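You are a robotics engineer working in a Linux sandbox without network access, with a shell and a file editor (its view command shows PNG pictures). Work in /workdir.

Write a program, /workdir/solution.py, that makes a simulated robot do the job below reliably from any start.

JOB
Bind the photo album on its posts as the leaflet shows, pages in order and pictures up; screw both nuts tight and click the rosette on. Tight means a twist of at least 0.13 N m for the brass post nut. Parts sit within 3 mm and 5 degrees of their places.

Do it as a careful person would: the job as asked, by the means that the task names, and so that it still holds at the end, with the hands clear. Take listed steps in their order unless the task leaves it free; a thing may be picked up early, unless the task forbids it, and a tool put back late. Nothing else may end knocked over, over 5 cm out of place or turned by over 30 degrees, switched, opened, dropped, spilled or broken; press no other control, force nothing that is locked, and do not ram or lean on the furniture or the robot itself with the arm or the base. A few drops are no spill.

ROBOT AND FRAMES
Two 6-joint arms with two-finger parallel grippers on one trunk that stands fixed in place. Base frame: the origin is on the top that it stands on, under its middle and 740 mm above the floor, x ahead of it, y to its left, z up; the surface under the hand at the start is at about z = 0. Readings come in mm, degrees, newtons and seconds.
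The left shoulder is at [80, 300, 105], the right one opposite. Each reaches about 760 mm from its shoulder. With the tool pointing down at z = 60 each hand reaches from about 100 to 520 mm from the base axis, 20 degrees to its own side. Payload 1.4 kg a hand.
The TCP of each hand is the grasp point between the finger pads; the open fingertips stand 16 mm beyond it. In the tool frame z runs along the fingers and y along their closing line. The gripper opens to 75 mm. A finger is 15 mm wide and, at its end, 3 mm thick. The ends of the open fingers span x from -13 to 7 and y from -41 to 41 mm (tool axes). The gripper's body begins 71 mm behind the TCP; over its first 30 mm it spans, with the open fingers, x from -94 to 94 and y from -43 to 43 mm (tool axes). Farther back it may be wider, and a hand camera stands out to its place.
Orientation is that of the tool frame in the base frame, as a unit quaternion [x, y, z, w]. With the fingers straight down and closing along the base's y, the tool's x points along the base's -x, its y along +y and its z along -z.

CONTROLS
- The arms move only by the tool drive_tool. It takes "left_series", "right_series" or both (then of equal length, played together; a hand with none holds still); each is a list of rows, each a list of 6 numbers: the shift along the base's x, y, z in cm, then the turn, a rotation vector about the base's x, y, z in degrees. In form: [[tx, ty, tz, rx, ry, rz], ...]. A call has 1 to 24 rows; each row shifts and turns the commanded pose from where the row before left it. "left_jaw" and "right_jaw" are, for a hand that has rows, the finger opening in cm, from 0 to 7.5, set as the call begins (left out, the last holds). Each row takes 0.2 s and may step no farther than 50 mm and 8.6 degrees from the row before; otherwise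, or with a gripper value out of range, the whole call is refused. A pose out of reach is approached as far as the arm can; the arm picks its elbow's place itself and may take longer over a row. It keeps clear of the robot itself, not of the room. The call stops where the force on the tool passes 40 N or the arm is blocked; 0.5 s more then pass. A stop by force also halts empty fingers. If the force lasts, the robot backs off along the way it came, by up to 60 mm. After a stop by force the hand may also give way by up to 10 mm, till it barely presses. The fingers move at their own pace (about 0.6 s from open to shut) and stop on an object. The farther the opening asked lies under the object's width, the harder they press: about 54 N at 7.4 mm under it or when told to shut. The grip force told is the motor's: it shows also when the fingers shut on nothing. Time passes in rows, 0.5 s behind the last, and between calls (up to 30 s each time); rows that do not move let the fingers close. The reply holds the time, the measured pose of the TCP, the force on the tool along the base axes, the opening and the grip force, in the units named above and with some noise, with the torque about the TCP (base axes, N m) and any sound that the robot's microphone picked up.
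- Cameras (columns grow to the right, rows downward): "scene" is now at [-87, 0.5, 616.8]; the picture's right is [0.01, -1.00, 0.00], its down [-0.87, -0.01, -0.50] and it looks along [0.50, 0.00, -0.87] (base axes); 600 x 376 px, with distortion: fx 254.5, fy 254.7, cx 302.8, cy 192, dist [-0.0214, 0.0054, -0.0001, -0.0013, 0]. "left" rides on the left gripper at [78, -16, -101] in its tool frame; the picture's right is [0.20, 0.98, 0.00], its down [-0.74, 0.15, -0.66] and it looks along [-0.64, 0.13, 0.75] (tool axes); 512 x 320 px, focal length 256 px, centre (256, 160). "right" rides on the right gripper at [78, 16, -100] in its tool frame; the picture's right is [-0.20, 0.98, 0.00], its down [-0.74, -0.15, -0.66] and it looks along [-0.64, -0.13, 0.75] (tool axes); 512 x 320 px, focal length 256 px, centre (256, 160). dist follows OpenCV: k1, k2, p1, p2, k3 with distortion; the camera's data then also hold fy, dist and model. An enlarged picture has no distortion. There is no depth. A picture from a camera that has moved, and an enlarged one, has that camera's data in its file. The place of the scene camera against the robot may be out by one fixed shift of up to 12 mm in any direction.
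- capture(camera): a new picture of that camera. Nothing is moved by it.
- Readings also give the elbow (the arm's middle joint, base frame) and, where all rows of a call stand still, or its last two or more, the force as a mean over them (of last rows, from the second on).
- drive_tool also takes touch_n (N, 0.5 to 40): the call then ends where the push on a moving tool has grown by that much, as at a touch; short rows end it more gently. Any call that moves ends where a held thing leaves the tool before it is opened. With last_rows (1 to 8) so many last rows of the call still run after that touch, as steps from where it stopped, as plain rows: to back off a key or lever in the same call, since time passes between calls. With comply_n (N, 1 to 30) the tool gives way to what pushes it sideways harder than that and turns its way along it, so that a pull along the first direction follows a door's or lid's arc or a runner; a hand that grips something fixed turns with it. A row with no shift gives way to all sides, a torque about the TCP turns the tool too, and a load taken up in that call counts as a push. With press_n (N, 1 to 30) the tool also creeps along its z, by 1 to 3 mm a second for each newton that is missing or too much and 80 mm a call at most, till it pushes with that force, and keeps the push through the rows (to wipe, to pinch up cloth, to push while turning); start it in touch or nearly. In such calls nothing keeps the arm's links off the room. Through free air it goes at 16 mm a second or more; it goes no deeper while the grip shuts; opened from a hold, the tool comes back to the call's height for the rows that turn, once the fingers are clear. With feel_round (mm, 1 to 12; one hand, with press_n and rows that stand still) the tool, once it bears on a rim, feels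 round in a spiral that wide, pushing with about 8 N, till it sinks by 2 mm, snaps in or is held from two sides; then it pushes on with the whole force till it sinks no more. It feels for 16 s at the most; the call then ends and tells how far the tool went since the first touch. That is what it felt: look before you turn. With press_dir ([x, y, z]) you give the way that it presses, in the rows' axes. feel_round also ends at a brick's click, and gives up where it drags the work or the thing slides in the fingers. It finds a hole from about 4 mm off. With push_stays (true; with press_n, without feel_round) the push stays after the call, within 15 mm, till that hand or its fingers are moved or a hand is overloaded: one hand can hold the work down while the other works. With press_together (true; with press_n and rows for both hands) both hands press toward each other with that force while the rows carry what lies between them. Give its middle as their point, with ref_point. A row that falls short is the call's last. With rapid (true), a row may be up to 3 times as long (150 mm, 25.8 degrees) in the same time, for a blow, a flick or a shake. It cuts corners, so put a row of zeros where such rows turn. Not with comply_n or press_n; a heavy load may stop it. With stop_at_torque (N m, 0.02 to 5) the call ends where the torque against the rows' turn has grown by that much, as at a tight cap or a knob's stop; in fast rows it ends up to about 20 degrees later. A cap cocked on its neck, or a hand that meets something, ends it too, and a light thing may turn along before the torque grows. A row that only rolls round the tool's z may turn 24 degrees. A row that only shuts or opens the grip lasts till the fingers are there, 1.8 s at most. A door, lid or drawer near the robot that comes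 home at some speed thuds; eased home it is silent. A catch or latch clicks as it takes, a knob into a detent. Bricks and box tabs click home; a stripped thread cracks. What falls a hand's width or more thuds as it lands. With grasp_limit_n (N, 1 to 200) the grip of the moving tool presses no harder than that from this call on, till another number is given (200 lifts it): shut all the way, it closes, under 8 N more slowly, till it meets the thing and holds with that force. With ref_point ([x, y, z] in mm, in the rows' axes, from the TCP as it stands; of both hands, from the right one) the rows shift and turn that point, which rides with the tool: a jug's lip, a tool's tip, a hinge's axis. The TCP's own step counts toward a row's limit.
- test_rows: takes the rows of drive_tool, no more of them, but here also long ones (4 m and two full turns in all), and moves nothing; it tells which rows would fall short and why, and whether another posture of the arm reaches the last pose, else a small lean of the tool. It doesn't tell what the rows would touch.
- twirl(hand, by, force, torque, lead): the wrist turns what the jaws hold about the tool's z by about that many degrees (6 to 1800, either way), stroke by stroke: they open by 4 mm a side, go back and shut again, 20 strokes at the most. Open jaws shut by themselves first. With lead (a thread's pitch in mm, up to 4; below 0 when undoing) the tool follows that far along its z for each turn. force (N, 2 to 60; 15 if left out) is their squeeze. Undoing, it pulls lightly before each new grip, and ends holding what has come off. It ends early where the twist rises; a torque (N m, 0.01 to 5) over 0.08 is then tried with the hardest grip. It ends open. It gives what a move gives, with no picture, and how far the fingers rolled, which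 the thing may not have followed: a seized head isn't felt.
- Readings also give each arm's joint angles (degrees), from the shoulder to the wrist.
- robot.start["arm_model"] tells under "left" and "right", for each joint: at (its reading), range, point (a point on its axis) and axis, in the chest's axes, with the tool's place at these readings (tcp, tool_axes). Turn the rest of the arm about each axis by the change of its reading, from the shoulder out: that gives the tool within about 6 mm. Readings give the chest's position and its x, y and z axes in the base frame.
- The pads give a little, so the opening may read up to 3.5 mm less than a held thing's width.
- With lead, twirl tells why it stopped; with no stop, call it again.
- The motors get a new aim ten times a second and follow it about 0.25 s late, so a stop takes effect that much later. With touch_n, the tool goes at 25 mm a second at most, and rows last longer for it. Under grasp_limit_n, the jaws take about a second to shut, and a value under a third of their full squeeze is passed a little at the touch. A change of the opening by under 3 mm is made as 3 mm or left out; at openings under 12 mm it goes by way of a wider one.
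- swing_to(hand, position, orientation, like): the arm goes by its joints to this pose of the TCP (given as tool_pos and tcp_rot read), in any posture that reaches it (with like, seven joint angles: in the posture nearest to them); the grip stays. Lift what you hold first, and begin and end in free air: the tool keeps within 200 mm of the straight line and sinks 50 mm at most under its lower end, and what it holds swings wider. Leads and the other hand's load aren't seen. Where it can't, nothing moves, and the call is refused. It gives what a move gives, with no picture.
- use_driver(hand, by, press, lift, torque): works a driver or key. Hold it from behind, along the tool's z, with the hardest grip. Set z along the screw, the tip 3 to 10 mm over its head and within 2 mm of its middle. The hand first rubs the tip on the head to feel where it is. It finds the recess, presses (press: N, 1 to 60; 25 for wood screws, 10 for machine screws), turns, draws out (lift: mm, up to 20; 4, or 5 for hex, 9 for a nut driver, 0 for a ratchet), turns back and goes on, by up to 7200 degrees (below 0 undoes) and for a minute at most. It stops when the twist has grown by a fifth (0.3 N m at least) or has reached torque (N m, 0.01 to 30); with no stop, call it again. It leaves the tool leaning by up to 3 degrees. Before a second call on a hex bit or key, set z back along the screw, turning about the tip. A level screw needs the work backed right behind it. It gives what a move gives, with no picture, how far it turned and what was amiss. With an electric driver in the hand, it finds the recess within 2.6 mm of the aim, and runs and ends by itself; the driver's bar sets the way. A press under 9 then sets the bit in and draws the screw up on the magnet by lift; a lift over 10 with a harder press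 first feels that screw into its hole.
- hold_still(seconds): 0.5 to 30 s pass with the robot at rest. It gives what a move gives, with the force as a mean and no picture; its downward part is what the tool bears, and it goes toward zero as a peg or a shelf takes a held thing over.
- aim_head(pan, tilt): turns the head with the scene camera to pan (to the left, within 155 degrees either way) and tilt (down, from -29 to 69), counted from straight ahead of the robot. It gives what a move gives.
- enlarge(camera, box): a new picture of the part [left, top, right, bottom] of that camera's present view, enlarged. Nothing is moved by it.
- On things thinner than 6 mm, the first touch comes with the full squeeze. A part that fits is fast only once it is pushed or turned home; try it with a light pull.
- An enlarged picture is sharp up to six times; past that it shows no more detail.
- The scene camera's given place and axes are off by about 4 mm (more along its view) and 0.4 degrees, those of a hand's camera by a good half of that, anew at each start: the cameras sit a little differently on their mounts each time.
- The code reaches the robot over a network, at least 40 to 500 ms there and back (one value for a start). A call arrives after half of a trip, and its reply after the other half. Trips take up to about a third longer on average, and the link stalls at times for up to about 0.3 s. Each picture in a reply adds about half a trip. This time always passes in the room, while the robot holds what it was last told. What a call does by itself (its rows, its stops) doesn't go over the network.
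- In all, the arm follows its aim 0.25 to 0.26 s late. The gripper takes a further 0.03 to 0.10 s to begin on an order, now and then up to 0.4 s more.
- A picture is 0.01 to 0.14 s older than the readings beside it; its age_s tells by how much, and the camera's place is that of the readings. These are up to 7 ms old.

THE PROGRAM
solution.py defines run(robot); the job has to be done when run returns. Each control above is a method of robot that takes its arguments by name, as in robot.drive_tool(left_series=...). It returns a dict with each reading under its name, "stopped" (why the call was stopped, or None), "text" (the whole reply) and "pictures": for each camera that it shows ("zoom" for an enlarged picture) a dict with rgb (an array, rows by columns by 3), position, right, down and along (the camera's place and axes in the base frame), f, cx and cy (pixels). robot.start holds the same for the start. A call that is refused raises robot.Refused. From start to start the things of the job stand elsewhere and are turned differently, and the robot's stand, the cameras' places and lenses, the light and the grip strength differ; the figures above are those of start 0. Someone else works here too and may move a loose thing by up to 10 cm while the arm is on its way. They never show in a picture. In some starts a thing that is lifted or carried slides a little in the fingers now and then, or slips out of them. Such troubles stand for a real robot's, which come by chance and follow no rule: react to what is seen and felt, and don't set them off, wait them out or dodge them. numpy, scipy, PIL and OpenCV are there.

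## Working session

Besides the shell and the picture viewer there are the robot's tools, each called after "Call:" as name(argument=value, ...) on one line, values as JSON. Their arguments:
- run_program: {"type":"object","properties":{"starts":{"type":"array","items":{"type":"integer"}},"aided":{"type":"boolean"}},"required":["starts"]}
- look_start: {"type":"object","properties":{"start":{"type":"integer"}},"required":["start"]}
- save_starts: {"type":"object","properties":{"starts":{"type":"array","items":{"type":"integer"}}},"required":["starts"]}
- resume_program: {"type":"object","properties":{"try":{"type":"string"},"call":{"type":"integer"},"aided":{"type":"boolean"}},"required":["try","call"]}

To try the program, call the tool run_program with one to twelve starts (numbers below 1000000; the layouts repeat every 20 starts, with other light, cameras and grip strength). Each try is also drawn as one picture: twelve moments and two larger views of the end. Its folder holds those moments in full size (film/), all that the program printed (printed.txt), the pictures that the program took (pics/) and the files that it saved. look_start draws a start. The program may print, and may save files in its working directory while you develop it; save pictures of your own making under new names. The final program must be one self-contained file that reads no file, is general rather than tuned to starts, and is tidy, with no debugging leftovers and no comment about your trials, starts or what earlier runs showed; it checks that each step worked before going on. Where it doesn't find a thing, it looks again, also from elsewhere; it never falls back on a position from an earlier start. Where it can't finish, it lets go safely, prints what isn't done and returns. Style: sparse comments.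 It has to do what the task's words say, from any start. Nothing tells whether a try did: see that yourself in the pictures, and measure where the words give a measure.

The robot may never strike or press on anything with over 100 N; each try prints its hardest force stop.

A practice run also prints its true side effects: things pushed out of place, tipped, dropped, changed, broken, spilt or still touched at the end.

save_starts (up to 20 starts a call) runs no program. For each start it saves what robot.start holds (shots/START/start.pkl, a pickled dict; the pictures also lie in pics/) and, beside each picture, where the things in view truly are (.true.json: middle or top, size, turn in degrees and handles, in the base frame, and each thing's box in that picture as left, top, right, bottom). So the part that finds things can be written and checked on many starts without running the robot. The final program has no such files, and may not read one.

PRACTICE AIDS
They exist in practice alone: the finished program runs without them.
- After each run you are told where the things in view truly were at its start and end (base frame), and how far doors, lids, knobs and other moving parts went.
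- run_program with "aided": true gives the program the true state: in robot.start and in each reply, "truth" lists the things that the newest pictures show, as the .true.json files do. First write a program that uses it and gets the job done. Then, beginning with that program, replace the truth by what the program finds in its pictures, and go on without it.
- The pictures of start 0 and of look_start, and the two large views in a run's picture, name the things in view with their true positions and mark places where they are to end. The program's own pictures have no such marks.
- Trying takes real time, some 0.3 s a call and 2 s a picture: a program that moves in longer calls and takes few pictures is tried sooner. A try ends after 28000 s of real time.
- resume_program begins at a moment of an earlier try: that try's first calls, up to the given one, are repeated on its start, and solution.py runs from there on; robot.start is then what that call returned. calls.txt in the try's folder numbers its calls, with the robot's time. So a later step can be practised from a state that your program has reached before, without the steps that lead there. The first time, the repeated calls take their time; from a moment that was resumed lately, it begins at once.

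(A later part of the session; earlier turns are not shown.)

```bash
cd /workdir && wc -l src/* && cat src/1_geom.py src/3_arm.py
```

```text
   99 src/1_geom.py
  465 src/2_vision.py
  296 src/3_arm.py
  150 src/4_job.py
  218 src/5_flat.py
  241 src/6_round.py
   66 src/7_fit.py
    6 src/9_run.py
  120 src/dev.py
 1661 total
"""Binds the photo album: threads pages, spacers and cover on the posts, screws both nuts down, clicks the rosette on.

Lengths are in mm, poses are 4 x 4 matrices in the base frame. A flat part's origin is the middle of its
underside, with x toward its holes; a round part's origin is the middle of its underside, with z as its axis.
"""
import cv2
import numpy as np
from scipy.spatial.transform import Rotation

LEAFLET = ['blue', 'spacer', 'yellow', 'spacer', 'pink', 'spacer', 'green', 'spacer', 'orange', 'spacer', 'cover']
TABLE, MAT, RAILS = 0.0, 9.0, 19.0
POSTS = np.array([[20.0, -50.0], [20.0, 50.0]])
POST_TOP = 56.0
STUD = np.array([-7.0, 0.0])
FINGERTIP = 16.0
UP = np.array([0.0, 0.0, 1.0])


class Trouble(Exception):
    pass


def unit(v):
    return v / (np.linalg.norm(v, axis=-1, keepdims=True) + 1e-12)


def turn(vector):
    return cv2.Rodrigues(np.asarray(vector, float))[0]


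def turn_of(R):
    return Rotation.from_matrix(R[:3, :3]).as_rotvec()


def pose(p=(0, 0, 0), R=np.eye(3)):
    T = np.eye(4)
    T[:3, :3], T[:3, 3] = R, p
    return T


def spin(x=0.0, y=0.0, z=0.0):
    return pose(R=turn(np.radians([x, y, z])))


def shift(x=0.0, y=0.0, z=0.0):
    return pose((x, y, z))


def inv(T):
    return pose(-T[:3, :3].T @ T[:3, 3], T[:3, :3].T)


def carry(T, points):
    return np.asarray(points, float) @ T[:3, :3].T + T[:3, 3]


def nudge(T, d):
    """Shifts a pose by d[:3] and turns it about its own origin by d[3:], both in base axes."""
    return pose(T[:3, 3] + d[:3], turn(d[3:]) @ T[:3, :3])


def between(A, B):
    return np.r_[B[:3, 3] - A[:3, 3], turn_of(B[:3, :3] @ A[:3, :3].T)]


def apart(A, B):
    d = between(A, B)
    return np.linalg.norm(d[:3]), np.degrees(np.linalg.norm(d[3:]))


def heading(T):
    return np.degrees(np.arctan2(T[1, 0], T[0, 0]))


def lean(T):
    return np.degrees(np.arccos(np.clip(T[2, 2], -1, 1)))


def level(T):
    return shift(*T[:3, 3]) @ spin(z=heading(T))


def pointing(yaw, tilt=0.0):
    """Tool orientation: fingers down, turned by yaw, then tilted about the closing line (below 0 lowers the camera)."""
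    return spin(z=yaw) @ spin(y=180) @ spin(y=tilt)


def spread(mm, degrees):
    """Covariance of a pose from its standard deviations."""
    return np.diag(np.r_[np.ones(3) * mm, np.radians(np.ones(3) * degrees)] ** 2)


def block(xs, ys, zs):
    return np.array([[x, y, z] for x in xs for y in ys for z in zs], float)


def lathe(profile, at=(0, 0), n=32):
    a = np.arange(n) * 2 * np.pi / n
    return np.vstack([np.c_[at[0] + r * np.cos(a), at[1] + r * np.sin(a), np.full(n, z)] for r, z in profile])


JOINTS = [0, 1, 3, 4, 5, 6]
APEX = np.array([[2.0, -39.3, 17.0], [2.0, 39.3, 17.0]])
CAMERA = np.vstack([block((55, 100), (-42, 42), (-85, -135)), block((-10,), (-20, 20), (-110, -150))])
TIP = block((-7, 3.5), (0,), (16.5,))
TUCKED = np.radians([0, -15, 112, 66, 90, 0])


def gripper(gap):
    """Convex pieces of a hand, in its tool frame."""
    pieces = []
    for side in (-1, 1):
        h = gap / 2
        knee = np.vstack([block((-30, 5), (h,), (-10,)), block((-28, 3), (h + 9,), (-10,))])
        tip = block((-7, 4), (h, h + 3), (17,))
        root = np.vstack([block((-60, 8), (h,), (-62,)), block((-60,), (h,), (-37,)), block((-60, 3), (h + 29,), (-62, -48))])
        pieces += [np.vstack([knee, tip]) * [1, side, 1], np.vstack([knee, root]) * [1, side, 1]]
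    return pieces + [block((-80, 12), (-50, 50), (-56, -95)), block((-80, -9), (-36, 36), (-95, -190))]


def skin(gap):
    """Points all over a hand with its camera."""
    t = np.linspace(0, 1, 9)[:, None, None, None]
    pieces = gripper(gap) + [CAMERA, block((-94, 94), (-43, 43), (-71, -101))]
    return np.unique(np.vstack([(piece[:, None] * t + piece * (1 - t)).reshape(-1, 3) for piece in pieces]).round(1), axis=0)


class Arm:
    """One arm, with a model of how its true pose differs from its readings, learnt from its camera.

    The error terms are: joint offsets (6), sag under gravity (6), the place of the arm's foot (6),
    the camera's seat on the hand (6) and the hand's seat on the wrist (3).
    """

    def __init__(self, robot, side):
        self.robot, self.side, self.sign = robot, side, 1 if side == 'left' else -1
        model, chest = robot.start['arm_model'][side], np.array(robot.start['chest position'])
        self.zero, self.limits = np.radians(model['at'])[JOINTS], np.radians(model['range'])[JOINTS]
        self.pivots, self.axes = np.array(model['point'])[JOINTS] + chest, unit(np.array(model['axis'])[JOINTS])
        self.home = pose(model['tcp'] + chest, Rotation.from_matrix(np.array(model['tool_axes']).T).as_matrix())
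        self.errors = np.zeros(27)
        self.doubt = np.diag(np.r_[np.radians([2.5] * 6 + [0, 0.1, 0.1, 0.4, 0.8, 0]), [6, 6, 3], np.radians([0.3] * 3),
                                   [2.0] * 3, np.radians([0.25] * 3), [3.0] * 3] ** 2)
        self.take(robot.start)
        picture = robot.start['pictures'][side]
        self.mount = inv(self.reading) @ picture_pose(picture)
        self.lens = picture['f'], np.array([picture['cx'], picture['cy']]), np.array(picture['rgb'].shape[1::-1])
        self.cast, self.fix, self.views = np.zeros(2), np.eye(4), 0

    def take(self, reply):
        side = self.side
        self.reading = pose(reply[side + '_tool_pos'], Rotation.from_quat(reply[side + '_tcp_rot']).as_matrix())
        self.q = np.radians(reply[side + '_joint angles'])[JOINTS]
        self.gap, self.force = reply[side + '_finger_gap'], np.array(reply[side + '_force'])
        self.twist = reply[side + '_torque'][2]
        return reply

    def chain(self, q):
        T, pivots, axes = np.eye(4), np.zeros((6, 3)), np.zeros((6, 3))
        for i in range(6):
            pivots[i], axes[i] = carry(T, self.pivots[i]), T[:3, :3] @ self.axes[i]
            R = turn(self.axes[i] * (q[i] - self.zero[i]))
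            T = T @ pose(self.pivots[i] - R @ self.pivots[i], R)
        return T @ self.home, pivots, axes

    def warp(self, q, errors=None):
        """What has to be put before a read pose to give the true one."""
        errors = self.errors if errors is None else errors
        T, pivots, axes = self.chain(q)
        centres = np.vstack([(pivots[1:4] + pivots[2:5]) / 2, pivots[5], (2 * pivots[5] + T[:3, 3]) / 3])
        weights = np.array([0.015, 0.010, 0.0045, 0.004, 0.009])
        torque = np.array([(np.cross(UP, centres - pivots[i]) @ axes[i] * weights)[max(i - 1, 0):].sum() for i in range(6)])
        bent = self.chain(q + errors[:6] + errors[6:12] * (torque - [0, 8.5, 5.8, 0, 0, 0]))[0]
        foot = shift(*self.pivots[0])
        return nudge(foot, errors[12:18]) @ inv(foot) @ bent @ shift(*errors[24:27]) @ inv(T)

    def seat(self, errors=None):
        return nudge(self.mount, (self.errors if errors is None else errors)[18:24])

    @property
    def T(self):
        return self.fix @ self.warp(self.q) @ self.reading

    def learn(self, residual, noise):
        """Kalman update of the error terms from a function that gives what a measurement misses by."""
        r = residual(self.errors)
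        J = np.array([(r - residual(self.errors + 1e-4 * e)) / 1e-4 for e in np.eye(len(self.errors))]).T
        gain = self.doubt @ J.T @ np.linalg.inv(J @ self.doubt @ J.T + noise)
        self.errors = self.errors + gain @ r
        self.doubt = self.doubt - gain @ J @ self.doubt

    def learn_camera(self, T, cov):
        DBG.log('cam', self.side, 'miss', between(self.warp(self.q) @ self.reading, T @ inv(self.seat())) * [1, 1, 1, 57.3, 57.3, 57.3], 'sd', np.sqrt(np.diag(cov))[:3])  #dbg
        self.learn(lambda e: between(self.warp(self.q, e) @ self.reading @ self.seat(e), T), cov + spread(0.8, 0.2))
        self.fix = T @ inv(self.warp(self.q) @ self.reading @ self.seat())
        self.views += 1

    def learn_fingers(self, views):
        """Finds the open fingertips, which stay put while the background changes, and so the camera's seat."""
        f, centre, _ = self.lens
        light = cv2.resize(np.mean([v.rgb.mean(2) for v in views], 0), None, fx=4, fy=4, interpolation=cv2.INTER_CUBIC)

        def expected(errors):
            q = carry(inv(self.seat(errors)), APEX)
            return q[:, :2] / q[:, 2:] * f + centre

        tips = []
        for u, v in (expected(np.zeros(27)) * 4).astype(int):
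            patch = light[v - 64:v + 80, u - 64:u + 64]
            dark, bright = np.percentile(patch[-30:], 8), np.median(patch[:30])
            count, labels = cv2.connectedComponents((patch < 0.55 * dark + 0.45 * bright).astype(np.uint8))
            rows, columns = np.nonzero(labels == 1 + np.bincount(labels[-1], minlength=count + 1)[1:].argmax())
            if bright < 1.3 * dark or len(rows) < 500 or rows.min() < 4:
                return False
            tips.append([(u - 63.5 + columns[rows < rows.min() + 10].mean()) / 4, (v - 64 + rows.min()) / 4])
        miss = np.array(tips) - expected(np.zeros(27))
        DBG.log('fingers', self.side, miss.ravel())  #dbg
        if np.abs(miss[0] - miss[1]).max() > 7:
            return False
        self.learn(lambda e: (tips - expected(e)).ravel(), np.eye(4) * 0.5 ** 2)
        return True

    def solve(self, T, seed=None):
        """Joint readings that put the tool truly at T, or None."""
        q = self.facing(T[:3, 3]) if seed is None else seed.copy()
        for _ in range(2):
            goal = inv(self.warp(q)) @ T
            for _ in range(30):
                at, pivots, axes = self.chain(q)
                miss = between(at, goal) * [1, 1, 1, 200, 200, 200]
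                if np.abs(miss).max() < 0.01:
                    break
                J = np.vstack([np.cross(axes, at[:3, 3] - pivots).T, 200 * axes.T])
                d = np.linalg.solve(J.T @ J + 20 * np.eye(6), J.T @ miss)
                q = np.clip(q + d * min(1, 0.5 / np.abs(d).max()), self.limits[:, 0] - 0.3, self.limits[:, 1] + 0.3)
            else:
                return None
        return q

    def facing(self, point):
        q = np.radians([0, 15, 100, 60, 90, 0])
        d = point - self.pivots[0]
        q[0] = np.arctan2(d[1], d[0]) * self.axes[0, 2]
        return q

    def room(self, q):
        """Degrees left to the nearest joint limit or to a stretched elbow."""
        if q is None:
            return -90.0
        return np.degrees(min((q - self.limits[:, 0]).min(), (self.limits[:, 1] - q).min(), (q[2] - 0.3) / 2))

    def within_reach(self, T):
        """The pose, drawn in toward the arm's foot as far as that is needed."""
        inward = unit((self.pivots[0] - T[:3, 3]) * [1, 1, 0])
        for mm in range(0, 100, 8):
            if self.room(self.solve(shift(*inward * mm) @ T)) > 2.5:
                return shift(*inward * mm) @ T
        return T

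    def rows(self, poses):
        steps = [between(a, b) for a, b in zip([self.reading] + poses[:-1], poses)]
        return [[float(v) for v in np.r_[d[:3] / 10, np.degrees(d[3:])]] for d in steps]

    def drive(self, rows, jaw=None, **options):
        if jaw is not None:
            options[self.side + '_jaw'] = float(np.clip(jaw, 0, 75)) / 10
        for i in range(0, len(rows), 24):
            reply = self.take(self.robot.drive_tool(**{self.side + '_series': rows[i:i + 24]}, **options))
            DBG.reply(self, reply)  #dbg
            if reply['stopped']:
                break
        return reply

    def rest(self):
        return self.take(self.robot.hold_still(seconds=0.5))

    def jaw(self, opening, **options):
        return self.drive([[0.0] * 6] * 2, opening, **options)

    def follow(self, way, jaw=None, **options):
        """Moves the command through a series of shifts and turns (base axes), each counted from where it stands."""
        back = self.warp(self.q)[:3, :3].T
        steps = np.diff(np.vstack([way, way[-1], way[-1]]), axis=0, prepend=0)
        return self.drive(np.c_[steps[:, :3] @ back.T / 10, np.degrees(steps[:, 3:] @ back.T)].tolist(), jaw, **options)

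    def slide(self, d, pace=15.0, jaw=None, **options):
        n = int(max(1, np.ceil(np.linalg.norm(d[:3]) / pace), np.ceil(np.degrees(np.linalg.norm(d[3:])) / 6)))
        return self.follow(np.outer(np.arange(1, n + 1) / n, d), jaw, **options)

    def move(self, T, pace=15.0, jaw=None, within=None, **options):
        """Takes the tool straight to a true pose; with `within`, corrects till it rests that near."""
        for _ in range(1 if within is None else 4):
            goal = inv(self.fix) @ T
            q = self.solve(goal, self.q)
            if q is None:
                raise Trouble('a pose is out of reach')
            d = between(self.reading, inv(self.warp(q)) @ goal)
            n = int(max(1, np.ceil(np.linalg.norm(d[:3]) / pace), np.ceil(np.degrees(np.linalg.norm(d[3:])) / 6)))
            reply = self.drive(self.rows([nudge(self.reading, d * min(1, (i + 1) / n)) for i in range(n + 1)]), jaw, **options)
            mm, degrees = apart(self.T, T)
            if reply['stopped'] or within is None or (mm < within and degrees < within):
                break
        return reply

    def trace(self, poses, jaw=None, catch_up=True, **options):
        """Takes the tool through true poses; without `catch_up` only by their steps, as suits a hand that is held."""
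        q, readings = self.q, []
        for T in poses:
            q = self.solve(inv(self.fix) @ T, q)
            if q is None:
                raise Trouble('a pose is out of reach')
            readings.append(inv(self.warp(q)) @ inv(self.fix) @ T)
        rows = np.array(self.rows(readings))
        return self.drive((rows[1:] + catch_up * rows[0] / len(rows[1:])).tolist(), jaw, **options)

    def path(self, q):
        qs = [self.q + (q - self.q) * t for t in np.linspace(0, 1, 200)]
        poses = [self.chain(k)[0] for k in qs]
        cost = np.cumsum([0] + [max(mm / 38, degrees / 7) for mm, degrees in map(apart, poses[:-1], poses[1:])])
        n = int(np.ceil(cost[-1])) + 1
        marks = np.r_[0.5, np.ones(n - 2), 0.5].cumsum() / (n - 1) if n > 2 else np.arange(1, n + 1) / n
        low = min(poses[0][2, 3], poses[-1][2, 3])
        poses = [self.chain(self.q + (q - self.q) * t)[0] for t in np.interp(marks * cost[-1], cost, np.linspace(0, 1, 200))]
        return [shift(z=max(0, low - T[2, 3])) @ T for T in poses]

    def allows(self, poses):
        """Asks the robot whether the tool gets to the first pose and on through the others without meeting it."""
        qs = [self.solve(T) for T in poses]
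        if any(q is None for q in qs):
            return False
        way = self.path(qs[0])
        way = way[::-1][::len(way) // 12 + 1][::-1] + [self.chain(q)[0] for q in qs[1:]]
        try:
            return 'fall short' not in self.robot.test_rows(**{self.side + '_series': self.rows(way)})['text']
        except self.robot.Refused:
            return False

    def sweep(self, q, jaw=None):
        """Takes the joints evenly to these readings."""
        self.fix = np.eye(4)
        for _ in range(3):
            reply = self.drive(self.rows(self.path(q)), jaw)
            if reply['stopped']:
                raise Trouble(f'the {self.side} arm was stopped on its way: {reply["stopped"]}')
            if apart(self.reading, self.chain(q)[0])[0] < 15 and np.abs(self.q - q).max() < 0.1:
                return
        raise Trouble(f'the {self.side} arm does not get where it should')

    def travel(self, T, jaw=None):
        q = self.solve(T)
        if self.room(q) < 0:
            raise Trouble('a pose is out of reach')
        if self.outward() > 40 and self.outward(q) < 30:
            self.park(20)
        self.sweep(q, jaw)

    def outward(self, q=None):
        return np.degrees((self.q if q is None else q)[0]) * self.axes[0, 2] * self.sign

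    def park(self, degrees=20):
        """Folds the arm over its foot, turned outward."""
        q = TUCKED.copy()
        q[0] = np.radians(degrees) * self.axes[0, 2] * self.sign
        if np.abs(self.q - q).max() < 0.05:
            return
        if np.abs(self.q - q)[1:3].max() > 0.3 and degrees > self.outward() + 25:
            self.sweep(np.r_[self.q[0] + (q[0] - self.q[0]) * 0.2, q[1:]])
        self.sweep(q)

    def look(self, points=None, most=4.0):
        """A view from this hand's camera, enlarged on the points if there are any."""
        if points is None:
            picture = self.robot.capture(camera=self.side)['pictures'][self.side]
        else:
            box = frame(self.T @ self.seat(), *self.lens, points, most)
            picture = self.robot.enlarge(camera=self.side, box=box)['pictures']['zoom']
        self.reading = picture_pose(picture) @ inv(self.mount)
        view = View(picture, Thing('camera', self.T @ self.seat()), self.cast)
        self.mask(view, 2 if points is None else 4)
        return view

    def mask(self, view, margin=4):
        T = self.T
        foreign = np.linalg.norm(view.camera.p - carry(T, self.mount[:3, 3])) > 40
        for piece in gripper(self.gap) + [CAMERA] * int(foreign):
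            view.hide(carry(T, piece), margin)

    def aimed(self, point, azimuth, elevation, distance):
        """The tool pose whose camera looks at a point from that side."""
        seat = self.seat()
        x, _, z = seat[:3, 2]
        tilt = np.degrees(np.arcsin(min(1, np.sin(np.radians(elevation)) / np.hypot(x, z))) - np.arctan2(z, -x))
        axis = (pointing(0, tilt) @ seat)[:3, 2]
        T = pointing(azimuth + 180 - np.degrees(np.arctan2(axis[1], axis[0])), tilt)
        return shift(*(point - carry(T @ seat, (0, 0, distance)))) @ T
```

```bash
cd /workdir && cat src/4_job.py src/5_flat.py
```

```text
LYING = spread((8, 8, 0.05), (0.02, 0.02, 6))
BOARD = ((-154, 208), (-282, 282))


def around(thing, margin):
    points = thing.points()
    return block(*zip(points.min(0) - margin, points.max(0) + margin))


class Job:
    def __init__(self, robot):
        self.robot, self.head = robot, Head(robot)
        self.arms = [Arm(robot, 'left'), Arm(robot, 'right')]
        self.loose, self.stack, self.rounds, self.fitted = [], [], [], []
        self.back = self.posts = self.board = self.fixtures = None

    def other(self, arm):
        return self.arms[1 - self.arms.index(arm)]

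    def landmarks(self):
        return self.loose + [self.stack[-1] if self.stack else self.back, self.posts]

    def inside_mat(self, point):
        """How far inside the mat's edge a point lies."""
        x, y, _ = carry(inv(self.board), point)
        return min(x - BOARD[0][0], BOARD[0][1] - x, y - BOARD[1][0], BOARD[1][1] - y)

    def heights(self, without=None):
        """A plan of how high things stand on and round the board, in cells of 2 mm, each thing with a margin."""
        things = [t for t in self.loose + self.stack + self.rounds + self.fitted + [self.posts] if t is not without]
        plan = np.zeros((500, 700), np.float32)
        for points in sorted(self.fixtures + [carry(t.T, p) for t in things for _, p in t.shapes], key=lambda p: p[:, 2].max()):
            hull = cv2.convexHull(self.cells(points)[:, ::-1].copy())
            cv2.fillConvexPoly(plan, hull, points[:, 2].max())
            cv2.polylines(plan, [hull], True, points[:, 2].max(), 2)
        x, y = np.mgrid[-500:500:2, -700:700:2]
        leaflet, neighbours = 1.6 * (x - BOARD[0][1]) + 5, 45.0 * (np.abs(y) > BOARD[1][1] + 30)
        return np.maximum(plan, np.maximum(leaflet, neighbours))

    def cells(self, points):
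        return np.clip(carry(inv(self.board), points)[:, :2] / 2 + (250, 350), 0, (499, 699)).round().astype(np.int32)

    def clearance(self, plan, T, hand):
        """By how much the points of a hand stay over the plan; its body is given more room than its fingers."""
        points = carry(T, hand)
        return (points[:, 2] - plan[tuple(self.cells(points).T)] - 3 * (hand[:, 2] < -20)).min()

    def confirm(self, thing, views):
        """Fits a rough find in an enlarged scene picture and tells whether it is what it seemed."""
        view = next((v for v in views if v.sees(around(thing, 6)).all()), None)
        if view is None:
            view = self.head.look(around(thing, 12))
            views.append(view)
        fit = Fit([view], [thing], {thing: spread((8, 8, 8), (0.5, 0.5, 6))}, (6, 3, 1.5, 1))
        DBG.log('confirm', thing.kind, thing.p, heading(thing.T), fit.count(), fit.edges[0].holes)  #dbg
        return fit.holds(share=0.55) and (thing.kind == 'back' or max(fit.edges[0].holes, default=0) > 0.4)

    def survey(self):
        """Finds the album and the flat parts, and corrects the scene camera by their known sizes."""
        for arm in self.arms:
            arm.park(80)
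        for pan in (12, 35, -15):
            self.head.aim(pan, 55)
            xs, ys = (150, 560), (-330 + 8 * (pan - 12), 600 + 8 * (pan - 12))
            wide = self.head.look(block(xs, ys, (MAT,)))
            self.head.cast[:] = colour_cast(wide, xs, ys)
            views, self.loose = [], []
            self.back = next((t for t in spot_flat(wide, 'back', xs, ys, MAT, 4) if self.has_posts(t, views)), None)
            if self.back is None:
                continue
            xs, ys = self.back.p[0] + np.array([-220, 200]), self.back.p[1] + np.array([-300, 300])
            wide = self.head.look(block(xs, ys, (MAT,)))
            for kind in sorted(set(LEAFLET)):
                for thing in spot_flat(wide, kind, xs, ys, RAILS, LEAFLET.count(kind) + 3):
                    wanted = sum(t.kind == kind for t in self.loose) < LEAFLET.count(kind)
                    if wanted and np.linalg.norm(thing.p - self.back.p) > 40 and self.confirm(thing, views):
                        self.loose.append(thing)
            if len(self.loose) >= 6:
                break
        else:
            raise Trouble('the album and its parts were not found')
        things = self.loose + [self.back]
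        for thing in things:
            eye, z = self.head.camera.p, MAT if thing is self.back else RAILS
            thing.T = shift(*(eye + (thing.p - eye) * (z - eye[2]) / (thing.p[2] - eye[2]))) @ spin(z=heading(thing.T))
        was = self.head.camera.T  #dbg
        Fit(views, things, {self.head.camera: spread((0.1, 0.1, 10), (0.5, 0.5, 0.01)), **{t: LYING for t in things}}, (3, 2, 1, 1))
        self.posts = Thing('posts', self.back.T.copy())
        Fit(views, [self.posts], {self.posts: spread((2, 2, 0.01), (0.01, 0.01, 1))}, (2, 1, 1))
        self.board = shift(z=-self.back.p[2]) @ level(self.back.T)
        self.fixtures = [carry(self.board, block(*BOARD, (MAT,))), carry(self.board, block((-37, 37), (-84, 84), (RAILS,)))]
        for thing in self.loose:
            w = max(15, half_width(thing.kind) - 3)
            self.fixtures += [carry(thing.T, block((-w, w), (y - 4, y + 4), (0,))) for y in (-44, 44)]
        DBG.log('head', between(was, self.head.camera.T) * [1, 1, 1, 57.3, 57.3, 57.3], 'cast', self.head.cast)  #dbg
        for t in things + [self.posts]: DBG.log(t.kind, t.p, heading(t.T))  #dbg

    def has_posts(self, back, views):
        if not self.confirm(back, views):
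            return False
        view = self.head.look(around(Thing('posts', back.T), 25))
        for T in (back.T, back.T @ spin(z=180)):
            posts = Thing('posts', T.copy())
            fit = Fit([view], [posts], {posts: spread((3, 3, 1), (0.1, 0.1, 1))}, (4, 2, 1))
            DBG.log('posts', posts.p, fit.count())  #dbg
            if fit.holds(hits=14, share=0.5):
                back.T = T
                views.append(view)
                return True
        return False

    def locate(self, arm, view, without=None):
        """Finds the true pose of a hand's camera from the things in its view, and lets the arm learn from it."""
        things = [t for t in self.landmarks() if t is not without]
        camera, guess = view.camera, view.camera.T
        for search in ([9] if arm.views == 0 else [0, 4]):
            camera.T = guess
            if search:
                swing_camera(view, things, search)
            rough = search or arm.views < 4
            fit = Fit([view], things, {camera: spread(10, 3) if rough else spread(2, 0.5)}, (10, 6, 3, 1.5, 1) if rough else (4, 2, 1, 1))
            DBG.log('locate', arm.side, search, fit.count())  #dbg
            if fit.holds(hits=100, share=0.45):
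                arm.learn_camera(camera.T, fit.covariance(camera))
                return True
        camera.T = guess
        return False

    def calibrate(self, arm):
        self.other(arm).park()
        views = []
        for x, y, yaw, tilt in ((0, 150, 90, -10), (-20, 90, 50, 0), (-60, 200, 10, -20), (10, 130, 105, 5), (-90, 100, 60, -30), (40, 160, 90, -25)):
            y = arm.sign * np.clip(arm.sign * self.back.p[1] + y, 10, 400)
            T = shift(self.back.p[0] + x, y, 135) @ pointing(-arm.sign * yaw, tilt)
            for _ in range(4):
                if arm.room(arm.solve(T)) > 3:
                    arm.travel(T, 75)
                    view = arm.look()
                    if not views:
                        arm.cast[:] = colour_cast(view, self.back.p[0] + np.array([-150, 180]), self.back.p[1] + np.array([-270, 270]))
                    self.locate(arm, view)
                    views.append(view)
                    break
                T = shift(-25, 0, -5) @ T
        if arm.views < 2:
            raise Trouble(f'the {arm.side} hand camera does not recognise the board')
        arm.learn_fingers(views)
        DBG.log('errors', arm.side, np.degrees(arm.errors[:6]), arm.errors[12:15], arm.errors[18:21], arm.errors[24:], 'cast', arm.cast)  #dbg


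class Stacker(Job):
    """Threads the flat parts on the posts. The scene camera and the idle hand's camera guide each one in."""

    def seat_height(self):
        return thickness('back') + sum(thickness(t.kind) for t in self.stack)

    def place(self, kind, z):
        """The pose of a part with its holes on the posts, its underside z above that of the back cover."""
        return self.posts.T @ shift(20.0 * (kind == 'spacer'), 0, z)

    def grips(self, thing):
        """Ways to hold a flat part across its width, as (arm, tool pose in the part's frame), best first."""
        album = [self.place(thing.kind, z) for z in (POST_TOP + 16, self.seat_height() + 6)]
        floor = MAT if thing.p[2] > MAT - 3 else TABLE
        depth = np.clip(thing.p[2] - floor - 1, -0.5, 4.0)
        choices = []
        for arm in self.arms:
            for yaw in (90, -90):
                for tilt in (0, -10, -20, -28, 10, 20):
                    for offset in (0, -12, 12, -22, 22):
                        tip = carry(pointing(yaw, tilt), TIP)
                        G = shift(0, offset - tip[:, 1].mean(), -depth - tip[:, 2].min()) @ pointing(yaw, tilt)
                        poses = [T @ G for T in [thing.T, shift(z=24) @ thing.T] + album]
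                        room, q = 9.0, None
                        for T in poses:
                            q = arm.solve(T, q)
                            room = min(room, arm.room(q))
                            if room < 1:
                                break
                        if room >= 1 and self.clear_of_posts(poses[0]):
                            cost = abs(tilt) * (0.1 if tilt < 0 else 0.3) + abs(offset) * 0.2 + 2 * (yaw * arm.sign > 0)
                            choices.append((room - cost + 0.005 * arm.sign * thing.p[1], arm, G, (yaw, tilt, offset, room)))
                        if room >= 9:
                            break
        choices.sort(key=lambda c: -c[0])
        DBG.log('grips', thing.kind, [(c[1].side, c[3]) for c in choices[:1]])  #dbg
        return [c[1:3] for c in choices]

    def clear_of_posts(self, T):
        for piece in gripper(75) + [CAMERA]:
            points = carry(inv(self.posts.T) @ T, piece)
            if points[:, 2].min() < POST_TOP + 4:
                hull = cv2.convexHull(points[:, :2].astype(np.float32))
                if max(cv2.pointPolygonTest(hull, tuple(at), True) for at in POSTS) > -6 and piece[:, 2].max() < -50:
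                    return False
        return True

    def lookout(self, arm):
        """A pose from which an arm's camera has the posts in sight from its own side."""
        middle = carry(self.posts.T, (20, 0, POST_TOP - 10))
        for azimuth, elevation, distance in ((110, 25, 400), (120, 23, 400), (125, 22, 380), (125, 22, 350), (135, 21, 350), (130, 21, 320)):
            T = arm.aimed(middle, arm.sign * azimuth, elevation, distance)
            if arm.room(arm.solve(T)) > 3:
                return T
        raise Trouble(f'the {arm.side} hand cannot watch the posts')

    def watch(self, arm):
        T = self.lookout(arm)
        if apart(arm.T, T)[0] > 20:
            arm.travel(T, 75)
            arm.rest()
            self.locate(arm, arm.look())

    def make_way(self, arm, point):
        """Keeps the idle arm clear of work at a point: at its lookout if that is far enough, else folded away."""
        if np.linalg.norm((self.lookout(arm)[:3, 3] - point)[:2]) > 300:
            self.watch(arm)
        else:
            arm.park()

    def stereo(self, holder, points):
        watcher = self.other(holder)
        views = [self.head.look(points), watcher.look(points, 6)]
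        views[1].camera = self.eye
        for view in views:
            holder.mask(view)
        return views

    def sight_posts(self, holder):
        """Ties the watching camera to the scene camera by what both see of the album."""
        watcher = self.other(holder)
        self.eye = Thing('camera', watcher.T @ watcher.seat())
        top = self.stack[-1] if self.stack else self.back
        views = self.stereo(holder, carry(self.posts.T, block((-32, 32), (-80, 80), (top.p[2] - MAT, POST_TOP + 10))))
        Fit(views, [top, self.posts], {self.eye: spread(3, 0.3), top: spread((1, 1, 1), 0.3), self.posts: spread((1, 1, 0.005), (0.005, 0.005, 0.5))}, (4, 2))
        fit = Fit(views, [top, self.posts], {self.eye: spread(2, 0.1), top: spread(2, 1), self.posts: spread((1, 1, 0.005), (0.005, 0.005, 0.5))}, (1.5, 1, 1))
        DBG.log('posts', self.posts.p, heading(self.posts.T), [fit.count(self.posts, v) for v in views], 'top', between(self.place(top.kind, 0), top.T) * DEG, [fit.count(top, v) for v in views])  #dbg
        return all(fit.holds(self.posts, view, 12, 0.5) for view in views)

    def refind(self, arm, thing):
        """Looks at a loose flat part with the hand's camera; false if it is no longer there."""
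        view = arm.look()
        self.locate(arm, view, thing)
        was = thing.T
        fit = Fit([view], [thing], {thing: spread((3, 3, 1), (0.3, 0.3, 2))}, (6, 3, 1.5, 1))
        DBG.log('refind', thing.kind, between(was, thing.T) * DEG, fit.count())  #dbg
        return fit.holds(hits=60, share=0.5)

    def pick(self, thing, arm, G):
        width = 2 * half_width(thing.kind)
        opening = min(75, width + 24)
        high = self.posts.p[2] + POST_TOP + 16
        self.make_way(self.other(arm), thing.p)
        arm.travel(arm.within_reach(shift(z=high - thing.p[2]) @ thing.T @ G), opening)
        if not self.refind(arm, thing):
            raise Trouble('the part has moved')
        arm.move(shift(z=18) @ thing.T @ G)
        if not self.refind(arm, thing):
            raise Trouble('the part has moved')
        arm.move(thing.T @ G, pace=8, within=1.2)
        DBG.log('at grip', between(thing.T @ G, arm.T) * DEG, arm.force)  #dbg
        arm.jaw(0, grasp_limit_n=40)
        DBG.log('gripped', arm.gap, between(thing.T @ G, arm.T) * DEG, arm.force)  #dbg
        if not -5 < arm.gap - width < 2:
            raise Trouble('the grip missed')
        self.loose.remove(thing)
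        self.hold = inv(arm.T) @ thing.T
        arm.slide(np.r_[0, 0, 20, 0, 0, 0], pace=10)
        arm.move(arm.within_reach(shift(z=high - thing.p[2]) @ thing.T @ G), pace=20)

    def in_hand(self, arm, thing):
        view = arm.look()
        thing.T = arm.T @ self.hold
        fit = Fit([view], [thing], {thing: spread(3, 3)}, (6, 3, 1.5, 1))
        DBG.log('in hand', between(arm.T @ self.hold, thing.T) * DEG, fit.count(), arm.gap)  #dbg
        self.hold = inv(arm.T) @ thing.T
        return fit.holds(hits=50, share=0.5)

    def track(self, arm, thing, rough=False):
        """Measures the held part with both watching cameras."""
        for _ in range(3):
            thing.T = arm.T @ self.hold
            views = self.stereo(arm, around(thing, 8))
            fit = Fit(views, [thing], {thing: spread(3, 2)}, (5, 2.5, 1.2, 1) if rough else (2.5, 1.2, 1))
            DBG.log('   track', between(arm.T @ self.hold, thing.T) * DEG, [fit.count(thing, v) for v in views], 'sd', np.sqrt(np.diag(fit.covariance(thing))) * DEG)  #dbg
            if all(fit.holds(thing, view, 30, 0.4) for view in views):
                self.hold = inv(arm.T) @ thing.T
                return
            arm.rest()
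            rough = True
        raise Trouble('the held part is not seen')

    def misses(self, thing):
        """Each hole's place against its post's tip."""
        local = carry(inv(self.posts.T) @ thing.T, np.c_[holes(thing.kind), np.zeros(2)])
        return local - np.c_[POSTS, [POST_TOP] * 2]

    def step(self, arm, thing, goal):
        return between(arm.T, goal @ inv(thing.T) @ arm.T)

    def engage(self, arm, thing):
        """Lines the holes up just over the tips and lowers the part in short, measured steps."""
        landings = 0
        for i in range(16):
            miss = self.misses(thing)
            off, z = np.linalg.norm(miss[:, :2], axis=1), miss[:, 2]
            DBG.log('miss', miss.ravel(), lean(thing.T), arm.force)  #dbg
            if z.max() < -3.5:
                return True
            if off.max() < (1.0 + 0.03 * i if z.max() > -1 else 1.3) and z.max() < 4.5 and np.ptp(z) < 3:
                height, gain = min(z.mean(), 1) - 4.5, 0.6
            else:
                landings += z.min() < 0
                height, gain = 2.0, 1.0 if off.max() > 2 else 0.8
            if landings > 2:
                break
            d = self.step(arm, thing, self.place(thing.kind, POST_TOP + height))
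            arm.slide(d * [gain, gain, 1, 1, 1, gain], pace=3 if abs(d[2]) < 8 else 6)
            self.track(arm, thing)
        return False

    def thread(self, thing, arm):
        arm.move(arm.within_reach(shift(y=150 * arm.sign) @ self.place(thing.kind, POST_TOP + 16) @ inv(self.hold)), pace=30)
        self.watch(self.other(arm))
        self.in_hand(arm, thing)
        if not self.sight_posts(arm):
            raise Trouble('the posts are not in sight')
        arm.move(self.place(thing.kind, POST_TOP + 16) @ inv(self.hold), pace=25)
        self.track(arm, thing, True)
        if not self.engage(arm, thing):
            raise Trouble('not threaded')
        tips = carry(inv(self.posts.T) @ arm.T, TIP)[:, 2].min() - carry(inv(self.posts.T), thing.p)[2]
        z = self.seat_height() + 4 * (thing.kind == 'spacer') + 2 - tips
        for _ in range(6):
            height = POST_TOP + self.misses(thing)[:, 2].mean()
            if height < z + 2:
                break
            d = self.step(arm, thing, self.place(thing.kind, max(z, height - 15)))
            arm.slide(d * [0.8, 0.8, 1, 0.7, 0.7, 0.5], pace=5)
            self.track(arm, thing, True)
            DBG.log('low', z - POST_TOP, self.misses(thing).ravel(), lean(thing.T), arm.force)  #dbg
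        arm.jaw(min(75, 2 * half_width(thing.kind) + 16))
        arm.move(shift(z=POST_TOP + 18 - z) @ arm.T)
        thing.T = self.place(thing.kind, self.seat_height())
        self.stack.append(thing)

    def add(self, kind):
        best = None
        for thing in sorted((t for t in self.loose if t.kind == kind), key=lambda t: t.p[0]):
            ways = self.grips(thing)
            if ways:
                arm, G = ways[0]
                self.pick(thing, arm, G)
                self.thread(thing, arm)
                return
        raise Trouble('no way to grip')

    def work(self):
        if self.back is None:
            self.survey()
            for arm in self.arms:
                self.calibrate(arm)
        while len(self.stack) < len(LEAFLET):
            DBG.save(self)  #dbg
            self.add(LEAFLET[len(self.stack)])
        DBG.save(self)  #dbg
```

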